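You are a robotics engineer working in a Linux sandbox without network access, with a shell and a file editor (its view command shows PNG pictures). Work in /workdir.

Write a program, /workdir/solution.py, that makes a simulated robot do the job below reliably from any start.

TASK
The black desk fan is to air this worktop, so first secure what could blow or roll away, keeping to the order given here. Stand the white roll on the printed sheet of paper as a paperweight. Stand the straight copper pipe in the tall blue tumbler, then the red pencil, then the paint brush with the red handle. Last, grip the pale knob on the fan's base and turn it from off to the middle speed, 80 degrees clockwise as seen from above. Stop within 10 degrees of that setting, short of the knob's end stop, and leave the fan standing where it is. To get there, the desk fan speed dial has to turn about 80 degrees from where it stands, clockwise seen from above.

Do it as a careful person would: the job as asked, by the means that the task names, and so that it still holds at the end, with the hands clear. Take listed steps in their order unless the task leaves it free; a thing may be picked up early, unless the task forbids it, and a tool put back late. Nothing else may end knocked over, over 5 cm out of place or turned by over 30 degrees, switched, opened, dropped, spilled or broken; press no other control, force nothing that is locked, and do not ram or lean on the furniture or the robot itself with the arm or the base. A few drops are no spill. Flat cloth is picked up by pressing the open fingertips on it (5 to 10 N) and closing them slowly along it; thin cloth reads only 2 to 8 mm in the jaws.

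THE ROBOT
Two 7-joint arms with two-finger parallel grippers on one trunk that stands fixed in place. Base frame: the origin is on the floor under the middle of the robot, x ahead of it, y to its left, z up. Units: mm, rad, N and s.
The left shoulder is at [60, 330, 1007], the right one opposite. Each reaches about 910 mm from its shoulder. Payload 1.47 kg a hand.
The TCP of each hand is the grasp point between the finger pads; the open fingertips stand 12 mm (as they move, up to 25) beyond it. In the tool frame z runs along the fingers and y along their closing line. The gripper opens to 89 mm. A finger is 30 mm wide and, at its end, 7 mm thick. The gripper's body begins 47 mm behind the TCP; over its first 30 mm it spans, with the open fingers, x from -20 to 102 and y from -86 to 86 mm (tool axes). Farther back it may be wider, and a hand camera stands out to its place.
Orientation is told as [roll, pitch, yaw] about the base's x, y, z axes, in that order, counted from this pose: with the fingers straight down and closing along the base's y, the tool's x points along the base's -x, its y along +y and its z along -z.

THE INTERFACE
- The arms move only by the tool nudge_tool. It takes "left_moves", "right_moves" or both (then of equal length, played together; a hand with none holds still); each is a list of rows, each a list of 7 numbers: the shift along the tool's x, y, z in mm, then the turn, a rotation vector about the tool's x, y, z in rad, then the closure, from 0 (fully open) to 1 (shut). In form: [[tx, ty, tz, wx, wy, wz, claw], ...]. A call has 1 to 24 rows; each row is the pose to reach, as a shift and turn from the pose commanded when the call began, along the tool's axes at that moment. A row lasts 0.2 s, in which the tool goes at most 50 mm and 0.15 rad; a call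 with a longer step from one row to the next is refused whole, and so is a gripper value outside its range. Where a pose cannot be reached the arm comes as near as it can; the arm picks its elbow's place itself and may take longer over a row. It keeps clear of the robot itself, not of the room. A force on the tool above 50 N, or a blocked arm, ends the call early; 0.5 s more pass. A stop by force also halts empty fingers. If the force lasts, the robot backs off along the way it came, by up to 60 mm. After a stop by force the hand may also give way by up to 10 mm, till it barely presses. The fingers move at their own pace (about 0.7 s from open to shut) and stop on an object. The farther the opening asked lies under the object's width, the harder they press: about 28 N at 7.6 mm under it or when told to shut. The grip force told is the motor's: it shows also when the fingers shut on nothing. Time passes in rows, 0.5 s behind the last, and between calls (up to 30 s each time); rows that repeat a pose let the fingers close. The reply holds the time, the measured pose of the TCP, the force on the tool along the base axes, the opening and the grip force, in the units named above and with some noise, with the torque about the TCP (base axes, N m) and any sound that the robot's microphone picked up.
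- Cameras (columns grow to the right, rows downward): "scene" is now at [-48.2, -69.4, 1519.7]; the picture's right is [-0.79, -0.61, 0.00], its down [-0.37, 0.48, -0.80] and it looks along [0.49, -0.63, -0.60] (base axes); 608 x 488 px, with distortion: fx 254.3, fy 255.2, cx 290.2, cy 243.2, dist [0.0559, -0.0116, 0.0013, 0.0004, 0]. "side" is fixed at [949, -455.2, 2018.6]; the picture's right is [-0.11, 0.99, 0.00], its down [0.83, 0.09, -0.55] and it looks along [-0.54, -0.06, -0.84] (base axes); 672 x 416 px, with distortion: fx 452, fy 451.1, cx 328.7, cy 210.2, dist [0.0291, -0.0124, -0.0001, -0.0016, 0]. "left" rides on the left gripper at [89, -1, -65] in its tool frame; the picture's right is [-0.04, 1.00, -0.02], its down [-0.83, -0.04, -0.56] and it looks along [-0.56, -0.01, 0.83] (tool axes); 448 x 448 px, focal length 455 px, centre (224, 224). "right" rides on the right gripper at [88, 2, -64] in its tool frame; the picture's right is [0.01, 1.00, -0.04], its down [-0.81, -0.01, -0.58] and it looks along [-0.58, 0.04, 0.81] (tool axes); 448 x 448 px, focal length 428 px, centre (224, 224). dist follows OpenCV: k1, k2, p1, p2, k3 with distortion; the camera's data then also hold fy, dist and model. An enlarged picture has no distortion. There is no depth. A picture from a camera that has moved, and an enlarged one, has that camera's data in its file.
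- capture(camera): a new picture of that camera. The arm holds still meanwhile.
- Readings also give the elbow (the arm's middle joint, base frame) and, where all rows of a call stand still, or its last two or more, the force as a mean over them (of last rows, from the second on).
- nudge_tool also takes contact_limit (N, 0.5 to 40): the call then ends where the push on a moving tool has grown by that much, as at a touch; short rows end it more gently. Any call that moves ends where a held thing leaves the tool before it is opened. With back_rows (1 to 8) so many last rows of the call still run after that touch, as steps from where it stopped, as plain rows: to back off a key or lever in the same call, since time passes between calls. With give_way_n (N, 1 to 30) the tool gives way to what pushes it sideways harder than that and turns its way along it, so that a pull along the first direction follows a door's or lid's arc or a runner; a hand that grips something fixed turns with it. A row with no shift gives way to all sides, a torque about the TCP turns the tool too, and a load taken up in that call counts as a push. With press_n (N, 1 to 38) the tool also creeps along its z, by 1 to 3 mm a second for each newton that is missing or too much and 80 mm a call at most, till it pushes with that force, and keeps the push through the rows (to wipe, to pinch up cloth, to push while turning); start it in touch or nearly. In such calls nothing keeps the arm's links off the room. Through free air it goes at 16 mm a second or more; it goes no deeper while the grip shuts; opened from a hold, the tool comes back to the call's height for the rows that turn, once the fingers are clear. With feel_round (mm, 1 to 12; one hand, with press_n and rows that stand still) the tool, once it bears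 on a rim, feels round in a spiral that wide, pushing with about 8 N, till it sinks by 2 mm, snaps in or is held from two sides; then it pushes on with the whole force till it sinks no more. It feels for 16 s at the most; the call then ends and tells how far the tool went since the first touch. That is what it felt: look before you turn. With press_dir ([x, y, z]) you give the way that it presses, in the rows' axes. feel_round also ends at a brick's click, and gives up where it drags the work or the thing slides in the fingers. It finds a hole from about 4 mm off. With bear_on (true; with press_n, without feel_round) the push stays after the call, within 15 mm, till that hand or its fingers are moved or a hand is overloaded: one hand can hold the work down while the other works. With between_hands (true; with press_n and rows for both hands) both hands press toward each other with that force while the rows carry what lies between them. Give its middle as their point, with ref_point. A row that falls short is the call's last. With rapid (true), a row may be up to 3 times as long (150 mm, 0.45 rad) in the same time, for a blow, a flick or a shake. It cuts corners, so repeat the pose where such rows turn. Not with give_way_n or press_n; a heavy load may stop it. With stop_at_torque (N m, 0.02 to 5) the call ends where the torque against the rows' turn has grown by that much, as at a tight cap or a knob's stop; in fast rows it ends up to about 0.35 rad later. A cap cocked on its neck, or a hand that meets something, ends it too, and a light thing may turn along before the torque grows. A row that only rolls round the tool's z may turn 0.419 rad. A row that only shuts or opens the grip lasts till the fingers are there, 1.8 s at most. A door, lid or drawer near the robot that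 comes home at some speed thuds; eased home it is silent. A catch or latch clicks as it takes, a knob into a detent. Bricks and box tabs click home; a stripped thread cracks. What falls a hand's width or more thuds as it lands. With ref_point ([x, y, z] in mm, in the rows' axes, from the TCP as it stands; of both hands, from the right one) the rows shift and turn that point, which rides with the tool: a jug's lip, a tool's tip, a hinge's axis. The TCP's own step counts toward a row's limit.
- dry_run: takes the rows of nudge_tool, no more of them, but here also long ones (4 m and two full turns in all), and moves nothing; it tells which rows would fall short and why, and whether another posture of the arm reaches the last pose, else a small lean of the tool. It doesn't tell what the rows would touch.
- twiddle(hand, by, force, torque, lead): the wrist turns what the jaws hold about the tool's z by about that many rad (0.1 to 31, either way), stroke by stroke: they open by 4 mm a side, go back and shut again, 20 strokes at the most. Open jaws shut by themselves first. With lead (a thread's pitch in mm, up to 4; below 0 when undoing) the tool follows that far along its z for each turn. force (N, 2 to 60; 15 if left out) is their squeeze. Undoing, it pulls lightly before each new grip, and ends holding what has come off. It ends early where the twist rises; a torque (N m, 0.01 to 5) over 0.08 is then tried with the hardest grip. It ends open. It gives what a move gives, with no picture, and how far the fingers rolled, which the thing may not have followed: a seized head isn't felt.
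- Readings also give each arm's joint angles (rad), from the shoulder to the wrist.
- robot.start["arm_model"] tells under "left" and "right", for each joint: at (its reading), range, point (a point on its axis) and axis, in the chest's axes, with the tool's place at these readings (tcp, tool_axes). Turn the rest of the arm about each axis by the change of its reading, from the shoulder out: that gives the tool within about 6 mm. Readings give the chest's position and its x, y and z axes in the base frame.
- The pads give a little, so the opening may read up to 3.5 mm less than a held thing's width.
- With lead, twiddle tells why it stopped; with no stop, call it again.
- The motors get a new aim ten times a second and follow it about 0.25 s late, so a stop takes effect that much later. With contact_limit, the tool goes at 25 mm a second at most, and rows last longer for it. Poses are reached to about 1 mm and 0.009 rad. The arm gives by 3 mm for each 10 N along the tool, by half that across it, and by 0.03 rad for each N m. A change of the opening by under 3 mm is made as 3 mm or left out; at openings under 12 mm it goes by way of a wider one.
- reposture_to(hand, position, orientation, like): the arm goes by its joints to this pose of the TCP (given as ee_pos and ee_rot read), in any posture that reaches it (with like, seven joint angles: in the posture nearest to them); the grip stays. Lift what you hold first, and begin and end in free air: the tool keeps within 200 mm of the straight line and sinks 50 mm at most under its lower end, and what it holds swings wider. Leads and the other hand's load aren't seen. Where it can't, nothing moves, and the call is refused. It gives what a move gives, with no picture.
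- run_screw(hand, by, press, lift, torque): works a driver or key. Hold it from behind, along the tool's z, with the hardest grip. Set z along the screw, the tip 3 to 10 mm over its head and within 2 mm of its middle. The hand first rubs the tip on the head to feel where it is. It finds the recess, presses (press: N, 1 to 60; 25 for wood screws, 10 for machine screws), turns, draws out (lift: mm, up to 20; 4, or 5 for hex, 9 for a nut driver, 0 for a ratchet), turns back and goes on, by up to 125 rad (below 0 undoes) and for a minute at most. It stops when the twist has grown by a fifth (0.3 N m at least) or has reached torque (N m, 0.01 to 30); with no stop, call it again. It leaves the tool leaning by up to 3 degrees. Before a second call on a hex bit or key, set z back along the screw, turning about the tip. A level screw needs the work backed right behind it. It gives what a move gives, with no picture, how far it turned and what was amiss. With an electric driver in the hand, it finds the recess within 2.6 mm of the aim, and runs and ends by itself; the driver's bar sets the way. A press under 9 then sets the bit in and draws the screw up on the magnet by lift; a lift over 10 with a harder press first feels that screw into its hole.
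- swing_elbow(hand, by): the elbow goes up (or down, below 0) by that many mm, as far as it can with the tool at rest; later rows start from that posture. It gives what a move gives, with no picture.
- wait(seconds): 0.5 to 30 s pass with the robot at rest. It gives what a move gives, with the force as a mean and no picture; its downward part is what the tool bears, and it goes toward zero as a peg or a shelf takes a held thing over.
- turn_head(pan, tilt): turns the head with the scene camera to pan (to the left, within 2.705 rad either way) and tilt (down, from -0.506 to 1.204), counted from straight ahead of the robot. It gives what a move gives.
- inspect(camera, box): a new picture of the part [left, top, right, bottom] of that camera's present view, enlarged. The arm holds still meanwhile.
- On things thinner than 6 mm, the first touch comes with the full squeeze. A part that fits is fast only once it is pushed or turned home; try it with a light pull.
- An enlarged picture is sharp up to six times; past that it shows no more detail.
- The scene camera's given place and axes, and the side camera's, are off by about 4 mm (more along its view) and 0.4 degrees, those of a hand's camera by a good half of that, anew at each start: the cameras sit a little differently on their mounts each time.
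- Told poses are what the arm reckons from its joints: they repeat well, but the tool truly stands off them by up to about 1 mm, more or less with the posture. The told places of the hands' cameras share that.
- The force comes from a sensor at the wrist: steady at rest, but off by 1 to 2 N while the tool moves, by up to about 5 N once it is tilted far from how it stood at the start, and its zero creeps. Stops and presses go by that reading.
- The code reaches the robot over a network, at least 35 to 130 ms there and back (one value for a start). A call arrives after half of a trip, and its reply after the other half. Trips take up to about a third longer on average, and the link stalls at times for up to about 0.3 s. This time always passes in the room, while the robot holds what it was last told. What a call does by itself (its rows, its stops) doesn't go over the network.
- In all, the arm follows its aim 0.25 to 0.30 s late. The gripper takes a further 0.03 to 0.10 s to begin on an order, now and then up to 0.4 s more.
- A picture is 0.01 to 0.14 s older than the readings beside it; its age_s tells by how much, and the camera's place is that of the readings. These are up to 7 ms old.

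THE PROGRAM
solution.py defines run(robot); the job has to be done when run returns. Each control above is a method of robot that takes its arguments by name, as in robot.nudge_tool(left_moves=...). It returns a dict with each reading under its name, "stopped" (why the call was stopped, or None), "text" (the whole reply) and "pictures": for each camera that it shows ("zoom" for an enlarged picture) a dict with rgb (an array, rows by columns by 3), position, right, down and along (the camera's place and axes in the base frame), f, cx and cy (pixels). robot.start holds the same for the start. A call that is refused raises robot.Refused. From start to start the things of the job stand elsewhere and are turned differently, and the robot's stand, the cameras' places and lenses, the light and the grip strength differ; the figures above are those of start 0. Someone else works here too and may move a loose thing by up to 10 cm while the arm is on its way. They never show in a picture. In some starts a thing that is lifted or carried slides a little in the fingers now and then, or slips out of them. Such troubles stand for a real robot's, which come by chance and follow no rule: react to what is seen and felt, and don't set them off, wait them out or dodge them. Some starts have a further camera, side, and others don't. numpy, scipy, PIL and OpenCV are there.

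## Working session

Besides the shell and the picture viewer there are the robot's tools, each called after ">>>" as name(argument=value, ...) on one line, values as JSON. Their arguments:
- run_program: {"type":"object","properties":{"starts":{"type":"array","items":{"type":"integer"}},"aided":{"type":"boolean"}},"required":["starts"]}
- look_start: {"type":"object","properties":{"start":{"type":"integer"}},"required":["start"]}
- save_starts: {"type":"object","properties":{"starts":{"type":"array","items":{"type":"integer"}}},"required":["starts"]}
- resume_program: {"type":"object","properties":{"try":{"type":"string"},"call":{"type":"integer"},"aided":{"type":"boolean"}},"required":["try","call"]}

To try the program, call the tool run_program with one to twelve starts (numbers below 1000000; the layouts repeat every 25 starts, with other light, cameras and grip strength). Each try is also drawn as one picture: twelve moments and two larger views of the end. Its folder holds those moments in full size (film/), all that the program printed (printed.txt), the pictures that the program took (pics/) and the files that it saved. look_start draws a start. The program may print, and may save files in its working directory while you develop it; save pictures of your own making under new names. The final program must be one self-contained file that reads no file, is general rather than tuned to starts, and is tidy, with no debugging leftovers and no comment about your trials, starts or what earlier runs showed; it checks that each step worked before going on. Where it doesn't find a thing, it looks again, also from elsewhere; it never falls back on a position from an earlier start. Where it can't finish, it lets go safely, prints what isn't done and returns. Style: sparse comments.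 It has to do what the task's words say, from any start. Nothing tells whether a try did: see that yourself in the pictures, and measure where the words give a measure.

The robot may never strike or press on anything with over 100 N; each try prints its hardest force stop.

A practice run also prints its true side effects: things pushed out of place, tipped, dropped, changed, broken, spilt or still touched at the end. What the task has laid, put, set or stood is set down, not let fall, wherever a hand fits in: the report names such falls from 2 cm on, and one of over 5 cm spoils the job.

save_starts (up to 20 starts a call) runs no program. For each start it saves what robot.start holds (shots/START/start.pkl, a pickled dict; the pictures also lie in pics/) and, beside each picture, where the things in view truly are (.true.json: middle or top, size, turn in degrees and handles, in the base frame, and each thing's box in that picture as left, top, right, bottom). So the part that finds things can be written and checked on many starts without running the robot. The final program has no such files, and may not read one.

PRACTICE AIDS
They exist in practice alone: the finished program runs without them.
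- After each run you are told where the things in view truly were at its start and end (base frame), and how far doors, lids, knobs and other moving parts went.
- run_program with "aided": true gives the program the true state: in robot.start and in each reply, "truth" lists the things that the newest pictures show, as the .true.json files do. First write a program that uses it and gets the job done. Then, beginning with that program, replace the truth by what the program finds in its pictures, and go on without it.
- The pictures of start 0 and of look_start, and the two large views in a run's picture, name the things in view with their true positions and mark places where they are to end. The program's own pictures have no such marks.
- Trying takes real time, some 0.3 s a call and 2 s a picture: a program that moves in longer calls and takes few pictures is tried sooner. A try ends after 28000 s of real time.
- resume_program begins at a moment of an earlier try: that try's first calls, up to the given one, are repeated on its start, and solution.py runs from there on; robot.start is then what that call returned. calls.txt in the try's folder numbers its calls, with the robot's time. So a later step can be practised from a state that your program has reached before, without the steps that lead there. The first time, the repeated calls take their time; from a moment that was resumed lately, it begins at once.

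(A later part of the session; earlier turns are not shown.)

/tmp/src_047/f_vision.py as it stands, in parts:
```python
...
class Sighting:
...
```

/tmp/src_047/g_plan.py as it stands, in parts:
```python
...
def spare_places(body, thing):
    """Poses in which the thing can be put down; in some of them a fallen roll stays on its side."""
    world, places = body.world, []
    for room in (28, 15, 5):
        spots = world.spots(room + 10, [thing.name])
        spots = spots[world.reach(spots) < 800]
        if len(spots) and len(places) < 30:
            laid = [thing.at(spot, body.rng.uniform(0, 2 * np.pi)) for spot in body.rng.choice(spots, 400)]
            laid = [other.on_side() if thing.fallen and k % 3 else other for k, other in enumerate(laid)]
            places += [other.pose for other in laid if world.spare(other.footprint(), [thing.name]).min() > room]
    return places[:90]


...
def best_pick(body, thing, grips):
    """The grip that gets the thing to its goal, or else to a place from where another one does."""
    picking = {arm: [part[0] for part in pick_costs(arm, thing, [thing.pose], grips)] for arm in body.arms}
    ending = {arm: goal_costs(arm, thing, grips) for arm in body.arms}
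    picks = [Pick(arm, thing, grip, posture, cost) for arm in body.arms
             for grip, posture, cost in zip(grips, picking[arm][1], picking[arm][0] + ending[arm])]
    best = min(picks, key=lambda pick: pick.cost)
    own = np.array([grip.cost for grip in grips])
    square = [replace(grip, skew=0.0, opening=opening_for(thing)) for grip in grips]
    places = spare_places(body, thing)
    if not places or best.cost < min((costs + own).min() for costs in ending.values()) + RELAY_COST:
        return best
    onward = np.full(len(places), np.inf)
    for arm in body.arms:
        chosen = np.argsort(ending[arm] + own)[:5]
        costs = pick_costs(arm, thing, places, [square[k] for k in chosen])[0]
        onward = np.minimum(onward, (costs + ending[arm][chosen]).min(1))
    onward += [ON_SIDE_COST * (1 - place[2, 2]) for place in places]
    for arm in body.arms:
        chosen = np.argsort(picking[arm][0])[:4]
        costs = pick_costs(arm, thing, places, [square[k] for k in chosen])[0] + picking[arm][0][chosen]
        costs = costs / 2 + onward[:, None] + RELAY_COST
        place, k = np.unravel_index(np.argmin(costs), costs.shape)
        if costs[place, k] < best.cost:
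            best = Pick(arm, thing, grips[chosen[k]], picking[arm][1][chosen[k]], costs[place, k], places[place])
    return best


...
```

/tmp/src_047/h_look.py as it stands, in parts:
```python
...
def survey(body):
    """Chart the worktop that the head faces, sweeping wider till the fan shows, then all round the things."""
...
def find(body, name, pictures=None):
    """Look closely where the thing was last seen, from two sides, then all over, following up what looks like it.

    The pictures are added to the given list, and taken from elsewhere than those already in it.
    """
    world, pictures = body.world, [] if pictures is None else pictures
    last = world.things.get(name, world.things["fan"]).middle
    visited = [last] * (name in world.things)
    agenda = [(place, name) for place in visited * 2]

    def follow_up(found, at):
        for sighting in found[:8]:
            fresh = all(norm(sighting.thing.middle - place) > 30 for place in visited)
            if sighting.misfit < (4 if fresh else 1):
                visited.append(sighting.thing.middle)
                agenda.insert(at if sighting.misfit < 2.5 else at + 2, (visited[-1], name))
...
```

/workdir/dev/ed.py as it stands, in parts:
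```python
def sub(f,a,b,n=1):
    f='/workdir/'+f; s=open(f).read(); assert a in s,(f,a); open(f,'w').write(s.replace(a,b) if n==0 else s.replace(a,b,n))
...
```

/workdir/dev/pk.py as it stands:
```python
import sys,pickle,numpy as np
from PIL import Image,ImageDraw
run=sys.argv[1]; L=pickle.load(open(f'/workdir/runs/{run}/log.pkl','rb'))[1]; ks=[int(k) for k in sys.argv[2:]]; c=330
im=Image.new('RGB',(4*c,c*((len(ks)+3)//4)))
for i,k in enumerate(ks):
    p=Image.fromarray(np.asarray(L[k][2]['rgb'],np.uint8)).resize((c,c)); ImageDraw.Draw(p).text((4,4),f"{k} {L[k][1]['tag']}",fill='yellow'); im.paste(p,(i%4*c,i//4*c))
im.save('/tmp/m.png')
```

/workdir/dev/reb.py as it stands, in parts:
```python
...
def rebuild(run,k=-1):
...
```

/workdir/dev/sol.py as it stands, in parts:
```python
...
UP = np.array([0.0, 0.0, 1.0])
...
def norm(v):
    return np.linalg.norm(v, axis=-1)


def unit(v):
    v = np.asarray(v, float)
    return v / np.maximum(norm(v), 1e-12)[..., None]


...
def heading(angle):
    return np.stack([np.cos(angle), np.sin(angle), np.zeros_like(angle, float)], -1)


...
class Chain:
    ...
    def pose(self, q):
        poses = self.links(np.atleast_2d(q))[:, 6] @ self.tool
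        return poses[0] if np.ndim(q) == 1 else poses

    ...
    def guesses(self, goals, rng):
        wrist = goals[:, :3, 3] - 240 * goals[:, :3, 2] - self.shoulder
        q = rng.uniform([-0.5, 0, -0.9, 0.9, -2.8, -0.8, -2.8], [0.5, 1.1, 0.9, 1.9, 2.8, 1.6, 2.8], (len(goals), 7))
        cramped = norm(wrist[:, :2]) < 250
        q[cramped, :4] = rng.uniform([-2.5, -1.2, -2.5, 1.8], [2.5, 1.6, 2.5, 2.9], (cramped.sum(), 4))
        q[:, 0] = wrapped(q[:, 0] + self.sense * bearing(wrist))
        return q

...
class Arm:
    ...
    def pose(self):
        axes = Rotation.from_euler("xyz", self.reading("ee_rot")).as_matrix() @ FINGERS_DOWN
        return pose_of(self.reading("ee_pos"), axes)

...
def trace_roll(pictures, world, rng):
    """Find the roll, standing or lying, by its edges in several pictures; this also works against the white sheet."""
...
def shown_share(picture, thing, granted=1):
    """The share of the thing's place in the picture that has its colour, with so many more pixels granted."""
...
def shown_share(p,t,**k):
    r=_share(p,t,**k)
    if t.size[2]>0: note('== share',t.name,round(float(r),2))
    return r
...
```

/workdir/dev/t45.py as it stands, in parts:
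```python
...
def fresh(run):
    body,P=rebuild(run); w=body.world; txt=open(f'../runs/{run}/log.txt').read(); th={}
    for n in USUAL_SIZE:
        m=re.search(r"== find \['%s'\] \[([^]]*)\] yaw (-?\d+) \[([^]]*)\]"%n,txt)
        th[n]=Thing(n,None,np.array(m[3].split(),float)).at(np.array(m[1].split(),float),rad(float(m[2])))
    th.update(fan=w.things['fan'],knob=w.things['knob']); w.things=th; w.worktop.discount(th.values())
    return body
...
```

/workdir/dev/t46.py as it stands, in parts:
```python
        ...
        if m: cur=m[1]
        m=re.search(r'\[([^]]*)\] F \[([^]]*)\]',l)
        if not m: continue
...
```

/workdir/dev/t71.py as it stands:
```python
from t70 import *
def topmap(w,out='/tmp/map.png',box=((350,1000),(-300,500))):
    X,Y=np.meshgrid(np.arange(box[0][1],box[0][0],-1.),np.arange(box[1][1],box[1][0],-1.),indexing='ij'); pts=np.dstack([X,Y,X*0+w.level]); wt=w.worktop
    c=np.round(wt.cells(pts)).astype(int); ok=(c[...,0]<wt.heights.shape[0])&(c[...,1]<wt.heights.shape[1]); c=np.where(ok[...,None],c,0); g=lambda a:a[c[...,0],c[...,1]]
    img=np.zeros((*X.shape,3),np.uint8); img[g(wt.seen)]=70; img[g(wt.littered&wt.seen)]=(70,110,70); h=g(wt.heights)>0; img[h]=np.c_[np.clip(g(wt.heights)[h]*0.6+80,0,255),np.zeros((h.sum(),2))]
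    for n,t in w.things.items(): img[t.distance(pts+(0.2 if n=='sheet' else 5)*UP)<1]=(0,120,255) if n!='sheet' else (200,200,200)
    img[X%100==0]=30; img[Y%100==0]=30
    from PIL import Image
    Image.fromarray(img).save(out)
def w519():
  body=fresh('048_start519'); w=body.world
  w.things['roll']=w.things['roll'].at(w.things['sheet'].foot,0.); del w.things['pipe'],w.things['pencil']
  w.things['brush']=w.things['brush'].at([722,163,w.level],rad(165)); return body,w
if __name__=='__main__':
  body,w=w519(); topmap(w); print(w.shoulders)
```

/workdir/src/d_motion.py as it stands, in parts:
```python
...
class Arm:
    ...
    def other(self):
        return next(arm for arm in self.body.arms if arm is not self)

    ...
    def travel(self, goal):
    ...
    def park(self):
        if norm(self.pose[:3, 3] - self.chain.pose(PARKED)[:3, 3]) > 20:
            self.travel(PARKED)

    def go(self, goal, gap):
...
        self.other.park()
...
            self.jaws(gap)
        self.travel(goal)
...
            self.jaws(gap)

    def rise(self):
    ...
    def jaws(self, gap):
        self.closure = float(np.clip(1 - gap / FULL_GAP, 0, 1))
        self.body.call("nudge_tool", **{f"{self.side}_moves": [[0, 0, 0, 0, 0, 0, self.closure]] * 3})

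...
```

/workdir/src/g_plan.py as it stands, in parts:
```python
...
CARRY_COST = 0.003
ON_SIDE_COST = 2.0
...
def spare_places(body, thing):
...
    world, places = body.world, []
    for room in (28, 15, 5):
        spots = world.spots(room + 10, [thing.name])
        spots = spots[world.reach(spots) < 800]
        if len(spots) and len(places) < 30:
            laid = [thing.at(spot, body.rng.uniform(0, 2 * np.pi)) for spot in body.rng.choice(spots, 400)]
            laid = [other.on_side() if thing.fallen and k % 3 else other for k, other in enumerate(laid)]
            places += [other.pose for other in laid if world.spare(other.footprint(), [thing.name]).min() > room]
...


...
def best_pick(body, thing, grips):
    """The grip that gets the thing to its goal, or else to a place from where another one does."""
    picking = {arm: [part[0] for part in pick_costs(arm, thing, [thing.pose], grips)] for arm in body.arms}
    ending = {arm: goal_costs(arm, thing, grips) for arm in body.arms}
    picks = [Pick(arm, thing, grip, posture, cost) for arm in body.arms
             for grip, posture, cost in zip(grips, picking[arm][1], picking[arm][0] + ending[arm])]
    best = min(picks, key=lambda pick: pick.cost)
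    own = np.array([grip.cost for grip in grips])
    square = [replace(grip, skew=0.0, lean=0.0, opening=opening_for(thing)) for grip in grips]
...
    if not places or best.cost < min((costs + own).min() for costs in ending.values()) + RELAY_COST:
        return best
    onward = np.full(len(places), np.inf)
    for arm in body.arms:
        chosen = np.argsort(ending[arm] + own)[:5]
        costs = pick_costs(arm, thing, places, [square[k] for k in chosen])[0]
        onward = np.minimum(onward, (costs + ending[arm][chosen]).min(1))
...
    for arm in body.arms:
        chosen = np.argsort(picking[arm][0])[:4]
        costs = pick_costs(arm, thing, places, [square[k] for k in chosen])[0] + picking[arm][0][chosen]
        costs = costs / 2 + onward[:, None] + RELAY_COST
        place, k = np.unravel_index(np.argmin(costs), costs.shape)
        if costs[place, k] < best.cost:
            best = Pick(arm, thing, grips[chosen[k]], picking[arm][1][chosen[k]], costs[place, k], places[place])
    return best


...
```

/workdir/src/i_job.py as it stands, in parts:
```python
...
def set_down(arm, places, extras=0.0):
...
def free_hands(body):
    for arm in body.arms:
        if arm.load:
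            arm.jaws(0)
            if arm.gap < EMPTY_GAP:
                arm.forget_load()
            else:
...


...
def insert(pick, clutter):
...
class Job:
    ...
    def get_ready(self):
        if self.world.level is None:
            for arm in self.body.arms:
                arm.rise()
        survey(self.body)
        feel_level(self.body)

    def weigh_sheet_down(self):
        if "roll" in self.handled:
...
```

View /tmp/m.png

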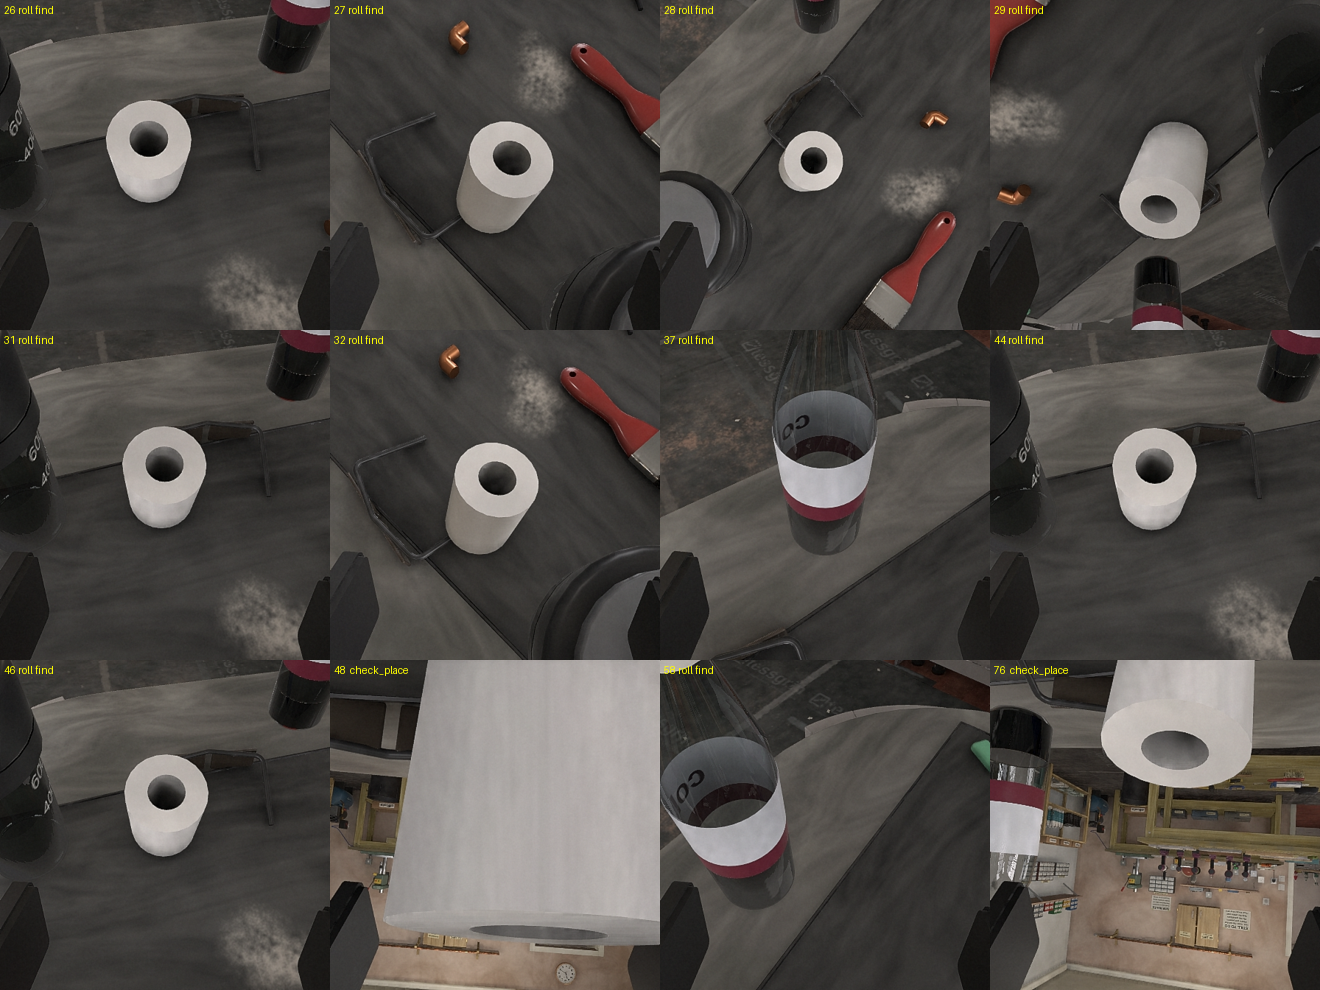

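```bash
cd /workdir && python3 - <<'EOF'
import sys; sys.path.insert(0,'dev')
from ed import *
sub('src/d_motion.py','''        self.other.park()
        if not self.load and abs(self.gap - gap) > 3:
            self.jaws(gap)
        self.travel(goal)
''','''        """Empty jaws close before the way, but open only at its end, where there is room for that."""
        self.other.park()
        if not self.load and gap < self.gap - 3:
            self.jaws(gap)
        self.travel(goal)
        if not self.load and gap > self.gap + 3:
            self.jaws(gap)
''')
sub('src/g_plan.py','''    """Poses in which the thing can be put down; in some of them a fallen roll stays on its side."""''','''    """Poses in which the thing can be put down, and their costs; in some of them a fallen roll stays on its side."""''')
sub('src/g_plan.py','''    return places[:90]
''','''    return places[:90], np.array([CARRY_COST * norm(place[:3, 3] - thing.foot) for place in places[:90]])
''')
sub('src/g_plan.py','''    places = spare_places(body, thing)
''','''    places, carrying = spare_places(body, thing)
''')
sub('src/g_plan.py','''    onward += [ON_SIDE_COST * (1 - place[2, 2]) + CARRY_COST * norm(place[:3, 3] - thing.foot) for place in places]
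''','''    onward += carrying + [ON_SIDE_COST * (1 - place[2, 2]) for place in places]
''')
sub('src/i_job.py','set_down(arm, spare_places(body, arm.carried))','set_down(arm, *spare_places(body, arm.carried))')
EOF
dev/build.sh dev/x_log.py; sed -n '1,215p' src/f_vision.py
```

```text
# ---------------------------------------------------------------- finding things in pictures

COLOUR = {"roll": "white", "sheet": "white", "tumbler": "blue", "pipe": "copper", "pencil": "red", "brush": "red"}
COLOURED_SHARE = {"pipe": 1.0, "pencil": 0.84, "brush": 0.57}
ROLL_HOLE = 0.44
MOUTH = np.array([[x, y, 1] for x, y in product(np.linspace(-0.36, 0.36, 19), repeat=2) if np.hypot(x, y) < 0.37])
FLOOR = MOUTH * [0.88, 0.88, 0.03]


@dataclass
class Sighting:
    thing: Thing
    misfit: float


def colour_mask(picture, colour):
    shades = cv2.GaussianBlur(picture.rgb.astype(np.float32), (0, 0), 0.8) / picture.grey
    r, g, b = np.moveaxis(shades, -1, 0)
    most, least = shades.max(-1), shades.min(-1)
    saturation, hue = (most - least) / (most + 0.05), (g - b) / (r - least + 1e-3)
    warm = (r == most) & (r > 0.4)
    masks = {"white": (least > 1.5) & (saturation < 0.2),
             "blue": b - np.maximum(r, g) > 0.08 * (b + 0.05),
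             "copper": warm & (saturation > 0.3) & (hue > 0.2) & (hue < 0.65),
             "red": warm & (saturation > 0.33) & (hue > -0.35) & (hue <= 0.2)}
    return (masks[colour] & (picture.hidden == 0)).astype(np.uint8)


def disc(radius):
    return cv2.getStructuringElement(cv2.MORPH_ELLIPSE, (2 * max(1, round(radius)) + 1,) * 2)


def blobs(picture, mask, least=25):
    """For each larger patch of the mask: its pixels, and whether it is wholly in view."""
    blind = cv2.dilate(picture.hidden, disc(2), borderType=cv2.BORDER_CONSTANT, borderValue=1)
    outlines = cv2.findContours(mask, cv2.RETR_EXTERNAL, cv2.CHAIN_APPROX_SIMPLE)[0]
    for outline in sorted(outlines, key=cv2.contourArea)[-8:]:
        patch = cv2.drawContours(np.zeros_like(mask), [outline], 0, 1, -1)
        if patch.sum() >= least:
            yield np.argwhere(patch)[:, ::-1], not (patch & blind).any()


def fit_rod(picture, name, pixels, level):
    size = np.array(USUAL_SIZE[name], float)
    points = picture.on_level(pixels, level + 0.6 * size[2])
    centre = points.mean(0)
    axis = np.linalg.eigh(np.cov(points.T))[1][:, 2]
    along, across = (points - centre) @ axis, (points - centre) @ np.cross(UP, axis)
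    low, high = np.percentile(along, [0.5, 99.5])
    centre += axis * (low + high) / 2
    size[:2], misfit = ((high - low) / COLOURED_SHARE[name], across.std() * 12 ** 0.5 - 2), 0.0
    if name == "brush":
        parts = np.array_split(across[np.argsort(along)], 8)
        widths = np.array([np.ptp(part) for part in parts]) + 3 * picture.depth(centre) / picture.f
        axis, size[1] = axis * (1 if widths[0] > widths[-1] else -1), max(widths[[0, -1]])
        centre -= axis * (size[0] - high + low) / 2
        misfit = max(0, widths[1:-1].min() / size[1] - 0.55) / 0.25
    return Thing(name, None, size).at([*centre[:2], level], bearing(axis)), misfit


def fit_sheet(picture, name, pixels, level, behind=0):
    points = picture.on_level(cv2.convexHull(pixels.astype(np.int32))[:, 0], level)
    centre, sides, angle = cv2.minAreaRect(points[:, :2].astype(np.float32))
    sheet = Thing(name, None, np.array([max(sides), min(sides), 0.5]))
    sheet = sheet.at([*centre, level], rad(angle if sides[0] > sides[1] else angle + 90))
    return sheet, abs(1 - len(pixels) / max((picture.cover(sheet.corners()) > behind).sum(), 1)) / 0.15


def fit_cylinder(picture, name, pixels, level):
    """Match the reach of a standing cylinder's outline in all directions."""
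    directions = heading(np.linspace(0, 2 * np.pi, 36, endpoint=False))[:, :2].T
    reach = (pixels @ directions).max(0)
    width, _, height = USUAL_SIZE[name]
    guess = picture.on_level(pixels.mean(0)[None], level + height / 2)[0]
    scale = picture.depth(guess) / picture.f

    def model(p):
        return Thing(name, pose_of([p[0], p[1], level]), p[[2, 2, 3]])

    def misses(p):
        return np.r_[((picture.project(model(p).corners()) @ directions).max(0) - reach) * scale,
                     (p[2] - width) / 10, (p[3] - p[2] * height / width) / 3]

    fit = least_squares(misses, [*guess[:2], width, height], loss="soft_l1", max_nfev=20)
    filled = len(pixels) / max(picture.cover(model(fit.x).corners()).sum(), 1)
    return model(fit.x), max(np.abs(fit.fun).mean() / 2.5, (1 - filled) / 0.25)


def fit_roll(picture, name, pixels, level):
    """Its outline can be much the same standing or lying; the hole on top tells that it stands."""
    roll, misfit = fit_cylinder(picture, name, pixels, level)
    hole = picture.cover(roll.foot + roll.size * UP + 8 * heading(np.arange(7.0)))
    return roll, misfit + ((hole & colour_mask(picture, "white")).sum() > 0.5 * hole.sum())


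def slopes(picture, blur, floor):
    """The brightness slope down and to the right, nearing length 1 where it is well over the floor."""
    shades = np.sqrt(picture.rgb.mean(2, np.float32))
    slope = np.array([ndimage.gaussian_filter(shades, blur, order) * blur for order in ((1, 0), (0, 1))])
    return slope / (np.hypot(*slope) + floor)


def roll_edges():
    """Points on the edges of a roll of size 1 seen from x, their directions, and which show only with the end face."""
    ring = heading(rad(np.arange(-75, 285, 15))) / 2
    flanks = [heading(rad(side)) / 2 + z * UP for side, z in product((-84, 84), np.linspace(-0.45, 0.45, 10))]
    points = np.r_[ring[:11] - UP / 2, ring + UP / 2, ring[::2] * ROLL_HOLE + UP / 2]
    directions = np.r_[unit(np.cross(UP, points)), [UP] * len(flanks)]
    return np.r_[points, flanks], directions, np.repeat([False, True, False], [22, 25, len(flanks)])


def edge_support(picture, blur, middles, axes, sizes):
    points, directions, on_face = roll_edges()
    facing = ((picture.eye - middles) * axes).sum(1, keepdims=True)
    across = unit(np.cross(axes, picture.eye - middles))
    frames = np.stack([np.cross(across, axes), across, axes * np.sign(facing)], 1)
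    points = middles[:, None] + (points * sizes[:, None]) @ frames
    pixels = picture.project(points)
    x, y = unit(picture.project(points + directions @ frames) - pixels).T
    slope = slopes(picture, blur, 0.04) * (picture.hidden == 0)
    down, right = [ndimage.map_coordinates(part, pixels.T[::-1], order=1) for part in slope]
    support = np.abs(right * y - down * x) - np.abs(right * x + down * y)
    return np.average(support.T, 1, ~on_face | (np.abs(facing) > sizes[:, 2:]))


def trace_roll(pictures, world, rng):
    """Find the roll, standing or lying, by its edges in several pictures; this also works against the white sheet."""
    last = world.things.get("roll", Thing("roll", np.eye(4), np.array(USUAL_SIZE["roll"])))
    white = np.concatenate([picture.on_level(np.argwhere(filled_mask(picture, "roll"))[:, ::-1], world.level + 40)
                            for picture in pictures])
    white = white[(world.inland(white) > -120) & (world.reach(white) < 1020)]
    if not len(white):
        return []

    def rolls(guesses):
        x, y, yaw, scale, lying = guesses.T
        middles = np.c_[x, y, world.level + scale * np.where(lying, last.size[0], last.size[2]) / 2]
        return middles, np.where(lying[:, None], heading(yaw), UP), scale[:, None] * last.size

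    count = 16000
    guesses = np.c_[rng.choice(white[:, :2], count), rng.uniform(0, np.pi, count),
                    np.ones(count), rng.random(count) < 0.85]
    for blur, spread in ((3.5, 5), (2.5, 2.5), (1.8, 1.2), (1.4, 0.5), (1.4, 0)):
        support = np.array([edge_support(picture, blur, *rolls(guesses)) for picture in pictures])
        best = np.argsort(-support.sum(0))[:80]
        guesses = np.repeat(guesses[best], 40, 0) + spread * rng.normal(0, [1, 1, 0.025, 0.003, 0], (3200, 5))
    middle, axis, size = [part[0] for part in rolls(guesses)]
    # The top of a fallen roll points away from where it stood, or else much as it did before.
    if axis[:2] @ (middle - last.middle + 200 * last.pose[:3, 2])[:2] < 0:
        axis = -axis
    axes = turn(UP * bearing(axis)) @ turn([0, np.arccos(axis[2]), 0])
    roll = Thing("roll", pose_of(middle - axis * size[2] / 2, axes), size)
    second, first = np.sort(np.r_[0, support[:, best[0]]])[-2:]
    return [Sighting(roll, max((1 - second) / 0.55, (0.58 - first) / 0.04))]


def filled_mask(picture, name):
    """Print, holes and the tumbler's dim inside are filled in."""
    mask = cv2.morphologyEx(colour_mask(picture, COLOUR[name]), cv2.MORPH_CLOSE, disc(1))
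    for outline in cv2.findContours(mask, cv2.RETR_EXTERNAL, cv2.CHAIN_APPROX_SIMPLE)[0]:
        cv2.drawContours(mask, [cv2.convexHull(outline) if name == "tumbler" else outline], 0, 1, -1)
    return mask


def shown_share(picture, thing, granted=1):
    """The share of the thing's place in the picture that has its colour, with so many more pixels granted."""
    length, width, height = thing.size
    if thing.name in RODS:
        coloured = length * COLOURED_SHARE[thing.name]
        middle = pose_of([(length - coloured) / 2 * (thing.name == "brush"), 0, 0])
        thing = Thing(thing.name, thing.pose @ middle, np.array([coloured, min(width, 12), height]))
    place = picture.cover(thing.corners()) > picture.hidden
    near = cv2.dilate(filled_mask(picture, thing.name), disc(5 * picture.f / norm(picture.eye - thing.middle)))
    return (near[place].sum() + granted) / (place.sum() + granted)


def sightings(picture, name, world):
    """What may be the named thing, the likeliest first. A misfit under 1 is a sure sighting."""
    usual, per_mm = np.array(USUAL_SIZE[name]), picture.f / max(picture.eye[2] - world.level, 200)
    if name in RODS:
        mask, fit = cv2.morphologyEx(colour_mask(picture, COLOUR[name]), cv2.MORPH_CLOSE, disc(3 * per_mm)), fit_rod
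    else:
        mask, fit = filled_mask(picture, name), {"sheet": fit_sheet, "tumbler": fit_cylinder, "roll": fit_roll}[name]
        if name == "sheet" and "roll" in world.things and picture.shows(world.things["roll"].middle):
            behind = cv2.dilate(picture.cover(world.things["roll"].corners()), disc(5 * per_mm))
            mask, fit = mask & (1 - behind), partial(fit_sheet, behind=behind)
        mask = cv2.morphologyEx(mask, cv2.MORPH_OPEN, disc(7 * per_mm))
    found = []
    for pixels, whole in blobs(picture, mask):
        if picture.rays(pixels)[:, 2].max() < -0.15:
            thing, misfit = fit(picture, name, pixels, world.level)
            if world.inland(thing.foot) > -120 and world.reach(thing.foot) < 1020:
                misfit = max(misfit, (np.abs(thing.size - usual) / (0.12 * usual + 5)).max())
                found.append(Sighting(thing, misfit + (0 if whole else 1)))
    return sorted(found, key=lambda sighting: sighting.misfit)


def inside_colours(picture, tumbler, grid, blur):
    columns, rows = picture.project(tumbler.foot + grid * tumbler.size).T
    shades = np.log(cv2.GaussianBlur(picture.rgb.astype(np.float32), (0, 0), blur) / picture.grey + 0.1)
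    return np.array([ndimage.map_coordinates(shades[..., k], [rows, columns], order=1) for k in range(3)]).T


def mouth_view(picture, tumbler):
    colours = inside_colours(picture, tumbler, MOUTH, 3)
    return colours - colours.mean()


def floor_clutter(picture, tumbler):
    """How surely something covers each point of the tumbler's floor, which looks dark grey where it is bare."""
    colours = inside_colours(picture, tumbler, FLOOR, 1.5)
    oddness = norm(colours - colours.mean(1, keepdims=True)) + np.maximum(0, colours.mean(1) + 0.8)
    return np.clip((oddness - np.percentile(oddness, 15)) / 0.1 - 0.3, 0, 1)
```

```bash
cd /workdir && grep "== survey" runs/055_start532/log.txt | cut -c1-600; grep -n "PIC.*roll" runs/055_start535/log.txt | grep -v wide | cut -c1-90
```

```text
== survey [] 977.5 roll [337.7 816.9 977.5] yaw 0 [ 74.7  74.7 100.4]  | sheet [591.6 598.  977.5] yaw 30 [228.6 161.8   0.5]  | pipe [101.4 579.8 977.5] yaw 145 [129.8  14.9  14. ]  | pencil [400.7 396.2 977.5] yaw -134 [116.3  15.4   7. ]  | brush [402.8 744.4 977.5] yaw 45 [230.2  48.9  17. ]  | fan [654.1 154.3 977.5] yaw -127 [422.3 422.3 422.3]  | knob [ 654.1  154.3 1016.2] yaw -127 [34.2 34.2 27.7]  cpu32
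167:   PIC 23 left roll find  el58 [0.1, 5.8, 9.1]
193:   PIC 26 left roll find  el58 [1.1, 6.8, 13.4]
207:   PIC 27 left roll find  el72 [1.3, 3.0, 6.8]
224:   PIC 29 left roll find  el45 [2.4, 4.7, 5.8]
234:   PIC 31 left roll find  el58 [1.1, 6.8, 12.4]
243:   PIC 32 left roll find  el72 [1.3, 3.3, 8.7]
255:   PIC 34 left roll find  el45 [2.4, 4.5, 6.0]
268:   PIC 37 left roll find  el58 [5.2, 5.8, 5.8]
274:   PIC 38 left roll find  el58 [5.0, 5.7, 5.8]
288:   PIC 39 left roll find  el58 [2.4, 5.8, 5.8]
306:   PIC 42 left roll find  el45 [3.8, 10.2]
315:   PIC 44 left roll find  el58 [1.1, 6.8, 12.4]
323:   PIC 46 left roll find  el58 [1.0, 6.8, 12.7]
343:   PIC 49 left roll find  el58 [1.6, 4.4, 12.7]
354:   PIC 50 left roll find  el72 [1.1, 5.3]
393:   PIC 57 left roll find  el58 [4.4, 5.0, 5.8]
400:   PIC 58 left roll find  el58 [5.8, 6.1, 6.8]
404:   PIC 59 left roll find  el58 [5.1]
415:   PIC 61 left roll find  el58 [5.3, 6.1]
422:   PIC 62 left roll find  el58 [5.0, 5.2, 6.2]
429:   PIC 63 left roll find  el45 [4.1, 8.4, 9.8]
440:   PIC 65 left roll find  el72 [6.2]
486:   PIC 71 left roll find  el72 [1.2, 3.1, 7.0]
518:   PIC 75 left roll find  el45 [0.7, 3.8, 9.5]
559:   PIC 78 left roll find  el58 [4.7, 5.4, 5.7]
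572:   PIC 79 left roll find  el58 [4.6, 5.1, 5.2]
```

```bash
cd /workdir && cp dev/sol.py dev/sol_old.py && python3 - <<'EOF'
import sys; sys.path.insert(0,'dev')
from ed import *
sub('src/f_vision.py','''        x, y, yaw, scale, lying = guesses.T
        middles = np.c_[x, y, world.level + scale * np.where(lying, last.size[0], last.size[2]) / 2]
        return middles, np.where(lying[:, None], heading(yaw), UP), scale[:, None] * last.size
''','''        x, y, yaw, scale, lying, *lean = guesses.T
        axes = np.where(lying[:, None], heading(yaw), unit(np.column_stack([*lean, scale])))
        heights = scale * (last.size[0] * norm(axes[:, :2]) + last.size[2] * axes[:, 2])
        return np.c_[x, y, world.level + heights / 2], axes, scale[:, None] * last.size
''')
sub('src/f_vision.py','np.ones(count), rng.random(count) < 0.85]','np.ones(count), rng.random(count) < 0.85, np.zeros((count, 2))]')
sub('src/f_vision.py','''        guesses = np.repeat(guesses[best], 40, 0) + spread * rng.normal(0, [1, 1, 0.025, 0.003, 0], (3200, 5))
''','''        guesses = rng.normal(np.repeat(guesses[best], 40, 0), spread * np.array([1, 1, 0.025, 0.003, 0, 0.012, 0.012]))
''')
sub('src/f_vision.py','''    if axis[:2] @ (middle''','''    if axis[2] == 0 and axis[:2] @ (middle''')
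EOF
dev/build.sh dev/x_log.py; cd dev; cat > t76.py <<'EOF'
from t71 import *
import sol_old
np.set_printoptions(precision=0,suppress=True,linewidth=200)
def d(f): t=f[0].thing; return f'{t.middle} tilt {np.degrees(np.arccos(t.pose[2,2])):.0f} m {f[0].misfit:.2f}'
for run in sys.argv[1:]:
    body=fresh(run); w=body.world; P=rebuild(run)[1]; rng=np.random.default_rng(1)
    ks=[k for k in range(1,len(P)) if P[k].tag.startswith('roll find') and P[k-1].tag.startswith('roll find')]
    for k in ks:
        Q=[p for p in P[k-2:k+1] if p.tag.startswith('roll find')]
        a,b=sol_old.trace_roll(Q,w,rng),trace_roll(Q,w,rng)
        if min(a[0].misfit,b[0].misfit)<1.3: print(run[-3:],k,'old',d(a),'| new',d(b),'white',[round(float(shown_share(p,b[0].thing)),2) for p in Q],flush=True)
EOF
time ./par.sh t76.py 055_start535 054_start519 055_start524 055_start525 055_start526 055_start527 055_start528 055_start529 $(cd ../runs; ls -d 046* | head -4)
```

```text
535 27 old [456. 834. 993.] tilt 0 m 1.93 | new [451. 842. 998.] tilt 12 m 0.38 white [1.0, 1.0]
535 28 old [456. 834. 993.] tilt 0 m 0.91 | new [448. 843. 999.] tilt 14 m 0.28 white [1.0, 1.0, 1.0]
535 29 old [456. 834. 993.] tilt 0 m 0.96 | new [ 448.  843. 1000.] tilt 14 m 0.24 white [1.0, 1.0, 1.0]
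535 32 old [456. 835. 992.] tilt 0 m 1.58 | new [ 448.  843. 1000.] tilt 14 m 0.27 white [1.0, 1.0]
535 33 old [455. 835. 993.] tilt 0 m 0.96 | new [449. 841. 998.] tilt 12 m 0.35 white [1.0, 1.0, 1.0]
535 34 old [455. 835. 993.] tilt 0 m 1.01 | new [448. 841. 999.] tilt 13 m 0.37 white [1.0, 1.0, 1.0]
535 35 old [456. 836. 993.] tilt 0 m 1.18 | new [449. 843. 998.] tilt 13 m 0.34 white [1.0, 1.0, 0.98]
535 36 old [ 506. 1118.  994.] tilt 0 m 1.06 | new [449. 844. 999.] tilt 13 m 1.26 white [1.0, 0.98, 1.0]
535 37 old [ 506. 1117.  995.] tilt 0 m 0.73 | new [ 506. 1116.  995.] tilt 1 m 0.71 white [0.57, 1.0, 0.57]
535 38 old [ 505. 1117.  995.] tilt 0 m 0.70 | new [ 505. 1117.  995.] tilt 1 m 0.70 white [1.0, 0.57, 0.58]
535 39 old [ 505. 1115.  995.] tilt 0 m 0.73 | new [ 505. 1116.  995.] tilt 0 m 0.77 white [0.58, 0.58, 0.53]
535 40 old [ 506. 1116.  995.] tilt 0 m 0.93 | new [ 507. 1115.  996.] tilt 3 m 0.98 white [0.59, 0.54, 0.56]
535 41 old [ 510. 1115.  994.] tilt 0 m 0.94 | new [ 508. 1114.  996.] tilt 2 m 0.89 white [0.55, 0.56, 0.02]
535 44 old [456. 834. 993.] tilt 0 m 0.97 | new [452. 840. 998.] tilt 10 m 0.73 white [1.0, 1.0, 0.97]
535 50 old [454. 835. 992.] tilt 0 m 3.11 | new [447. 842. 998.] tilt 12 m 0.40 white [1.0, 1.0]
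535 51 old [454. 835. 992.] tilt 0 m 0.99 | new [448. 842. 999.] tilt 13 m 0.36 white [1.0, 1.0, 1.0]
535 52 old [455. 836. 992.] tilt 0 m 1.01 | new [450. 842. 998.] tilt 12 m 0.51 white [1.0, 1.0, 1.0]
535 59 old [626. 503. 981.] tilt 90 m 1.53 | new [633. 490. 982.] tilt 90 m 1.22 white [0.89, 1.0, 1.0]
535 71 old [456. 835. 993.] tilt 0 m 1.07 | new [ 448.  843. 1000.] tilt 14 m 0.28 white [1.0, 1.0, 1.0]
535 72 old [456. 835. 993.] tilt 0 m 1.11 | new [449. 842. 998.] tilt 13 m 0.31 white [1.0, 1.0, 1.0]
535 75 old [457. 836. 993.] tilt 0 m 1.16 | new [450. 842. 998.] tilt 11 m 0.63 white [1.0, 1.0, 1.0]
535 79 old [735. 497. 992.] tilt 0 m 0.49 | new [735. 496. 992.] tilt 1 m 0.46 white [1.0, 1.0]
519 21 old [757. 306. 888.] tilt 90 m 0.72 | new [757. 306. 888.] tilt 90 m 0.73 white [0.94, 0.94]
519 26 old [756. 306. 889.] tilt 90 m 0.84 | new [756. 308. 888.] tilt 90 m 0.64 white [0.98, 1.0]
519 30 old [812. 277. 901.] tilt 0 m 0.63 | new [812. 278. 901.] tilt 2 m 0.37 white [0.91, 1.0]
519 37 old [ 757. -127.  899.] tilt 0 m 0.94 | new [ 759. -127.  900.] tilt 2 m 0.82 white [1.0, 1.0]
519 38 old [ 760. -125.  899.] tilt 0 m 0.66 | new [ 759. -126.  900.] tilt 2 m 0.65 white [1.0, 1.0, 1.0]
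519 39 old [ 759. -124.  899.] tilt 0 m 0.64 | new [ 755. -120.  902.] tilt 4 m 0.66 white [1.0, 1.0, 1.0]
524 25 old [800.   4. 985.] tilt 0 m 0.73 | new [800.   3. 986.] tilt 2 m 0.68 white [1.0, 1.0]
525 18 old [  477. -1011.   924.] tilt 0 m 0.53 | new [  476. -1010.   924.] tilt 1 m 0.52 white [1.0, 1.0]
526 24 old [783. 497. 982.] tilt 0 m 0.81 | new [779. 498. 985.] tilt 4 m 0.63 white [1.0, 1.0]
527 27 old [788.  24. 946.] tilt 0 m 0.63 | new [787.  25. 947.] tilt 2 m 0.56 white [1.0, 1.0]
528 24 old [784. -85. 907.] tilt 0 m 0.53 | new [783. -84. 907.] tilt 1 m 0.50 white [1.0, 1.0]
529 18 old [ 876. -579.  881.] tilt 0 m 0.55 | new [ 875. -579.  882.] tilt 0 m 0.54 white [1.0, 1.0]
Traceback (most recent call last):
  File "/workdir/dev/t76.py", line 6, in <module>
    body=fresh(run); w=body.world; P=rebuild(run)[1]; rng=np.random.default_rng(1)
  File "/workdir/dev/t45.py", line 8, in fresh
    th[n]=Thing(n,None,np.array(m[3].split(),float)).at(np.array(m[1].split(),float),rad(float(m[2])))
                                ~^^^
TypeError: 'NoneType' object is not subscriptable
real	7m35.667s
user	8m14.474s
sys	0m36.830s
```

```bash
cd /workdir && python3 - <<'EOF'
import sys; sys.path.insert(0,'dev')
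from ed import *
sub('src/f_vision.py','''    return [Sighting(roll, max((1 - second) / 0.55, (0.58 - first) / 0.04))]
''','''    whiteness = np.median([shown_share(picture, roll) for picture in pictures])
    return [Sighting(roll, max((1 - second) / 0.55, (0.58 - first) / 0.04, (1 - whiteness) / 0.25))]
''')
sub('src/f_vision.py','''"""Find the roll, standing or lying, by its edges in several pictures; this also works against the white sheet."""''','''"""Find the roll, standing, leaning or lying, by its edges in several pictures; this also works on the sheet."""''')
EOF
dev/build.sh; awk 'length>120' solution.py; dev/build.sh dev/x_log.py; python3 dev/pk.py 055_start532 0 3 6 9 12 15 18 21; sed -n '/^def chart/,$p' src/f_vision.py; grep -c "survey_triple" runs/055_start532/log.txt
```

```text
def chart(world, triples):
    """Build the grid over the worktop; returns the points seen on it."""
    clouds = [cloud_of(triple) for triple in triples]
    points = np.concatenate([points for points, _ in clouds])
    near = norm(points[:, :2]) < 1450
    if not world.things:
        counts, edges = np.histogram(points[near, 2], np.arange(600, 1200, 5))
        world.level = edges[np.argmax(ndimage.gaussian_filter1d(counts, 2))] + 2.5
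    plain = []
    for cloud, colours in clouds:
        flat = np.abs(cloud[:, 2] - world.level) < 20
        shades = colours / np.median(colours[flat] if flat.any() else [[1, 1, 1]], 0)
        plain.append(((shades > 0.55) & (shades < 1.5)).all(1))

    def is_charted(places):
        return np.any([all_show(triple, places) for triple in triples], 0) | (world.by_trunk(places) > 0)

    kept = near & (points[:, 2] > world.level - 30)
    world.worktop = Worktop(world.level, points[kept], np.concatenate(plain)[kept], is_charted)
    return points[kept & (world.inland(points) > 0)]


def recognise(world, triples, points):
    pictures = [picture for triple in triples for picture in triple[::2]]
    pictures = [picture for picture in pictures if picture.balance(world)]
    for name in USUAL_SIZE:
        found = sorted((s for picture in pictures for s in sightings(picture, name, world)), key=lambda s: s.misfit)
        world.leads[name] = found
        if found and found[0].misfit < 2:
            world.things[name] = found[0].thing
    fan = fit_fan(points, world.level)
    if fan:
        world.things.update(fan=fan, knob=knob_of(fan))
    world.worktop.discount(world.things.values())
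80
```

View /tmp/m.png

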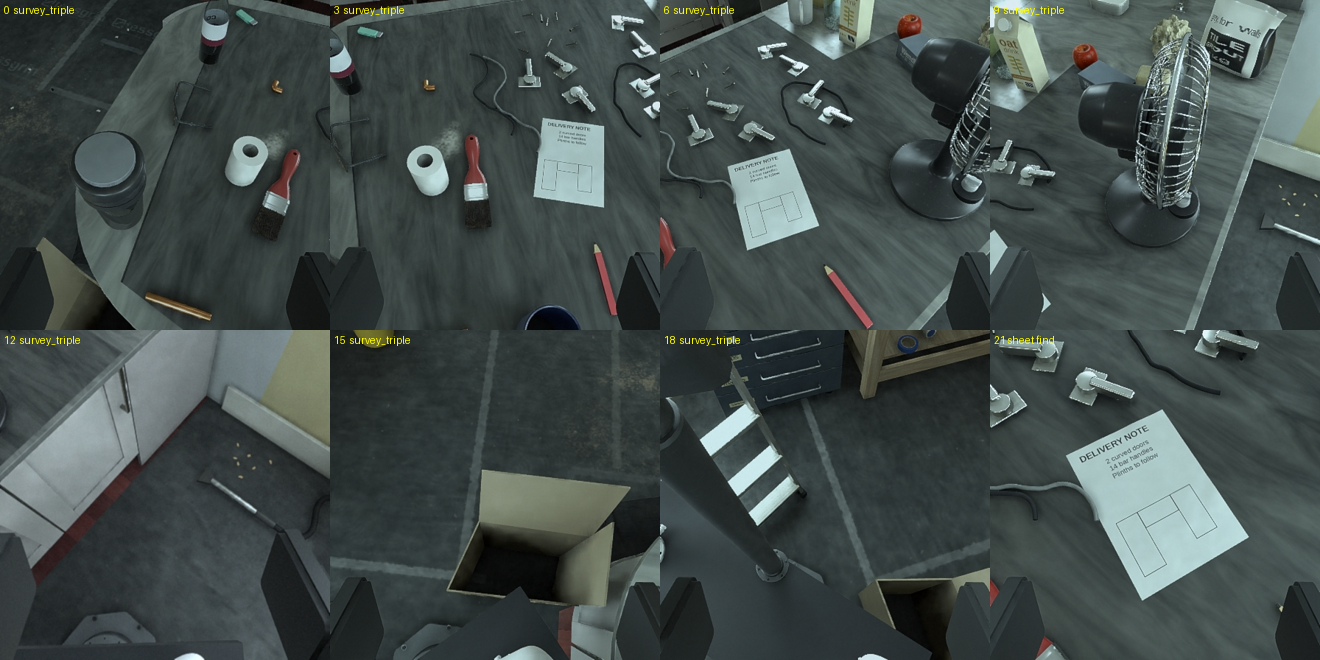

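```bash
cd /workdir && python3 - <<'EOF'
import re,glob,numpy as np,sys
sys.path.insert(0,'dev')
from ed import *
n=0
for f in sorted(glob.glob('runs/03[6-9]*/log.txt')+glob.glob('runs/05[045]*/log.txt')):
    t=open(f).read(); s=re.search(r'== survey .*',t)[0]; n+=1
    for name in ('tumbler','roll','pipe','pencil','brush'):
        a=re.search(name+r' \[([^]]*)\]',s); b=re.search(r"== find \['%s'\] \[([^]]*)\]"%name,t)
        if not b: continue
        b=np.array(b[1].split(),float)
        if not a: print(f[5:17],name,'missing',b)
        elif (d:=np.linalg.norm((np.array(a[1].split(),float)-b)[:2]))>18: print(f[5:17],name,'off',round(d),b)
print(n)
sub('src/h_look.py','''    last = world.things.get(name, world.things["fan"]).middle
''','''    last = world.things[name].middle if name in world.things else world.level * UP
''')
sub('src/i_job.py','''        survey(self.body)
''','''        survey(self.body)
        if "tumbler" not in self.world.things:
            find(self.body, "tumbler")
''')
EOF
dev/build.sh dev/x_log.py
```

```text
036_start416 pencil missing [293.8 372.9 954.7]
037_start424 pencil off 135 [472.9 218.1 934.3]
037_start426 pencil off 80 [375.6 458.6 933.8]
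038_start434 pipe missing [528.4 690.4 844.5]
038_start441 pencil missing [293.5 376.  955. ]
039_start449 pencil off 769 [473.2 217.2 934.4]
055_start532 tumbler missing [230.4 439.7 975.5]
67
```

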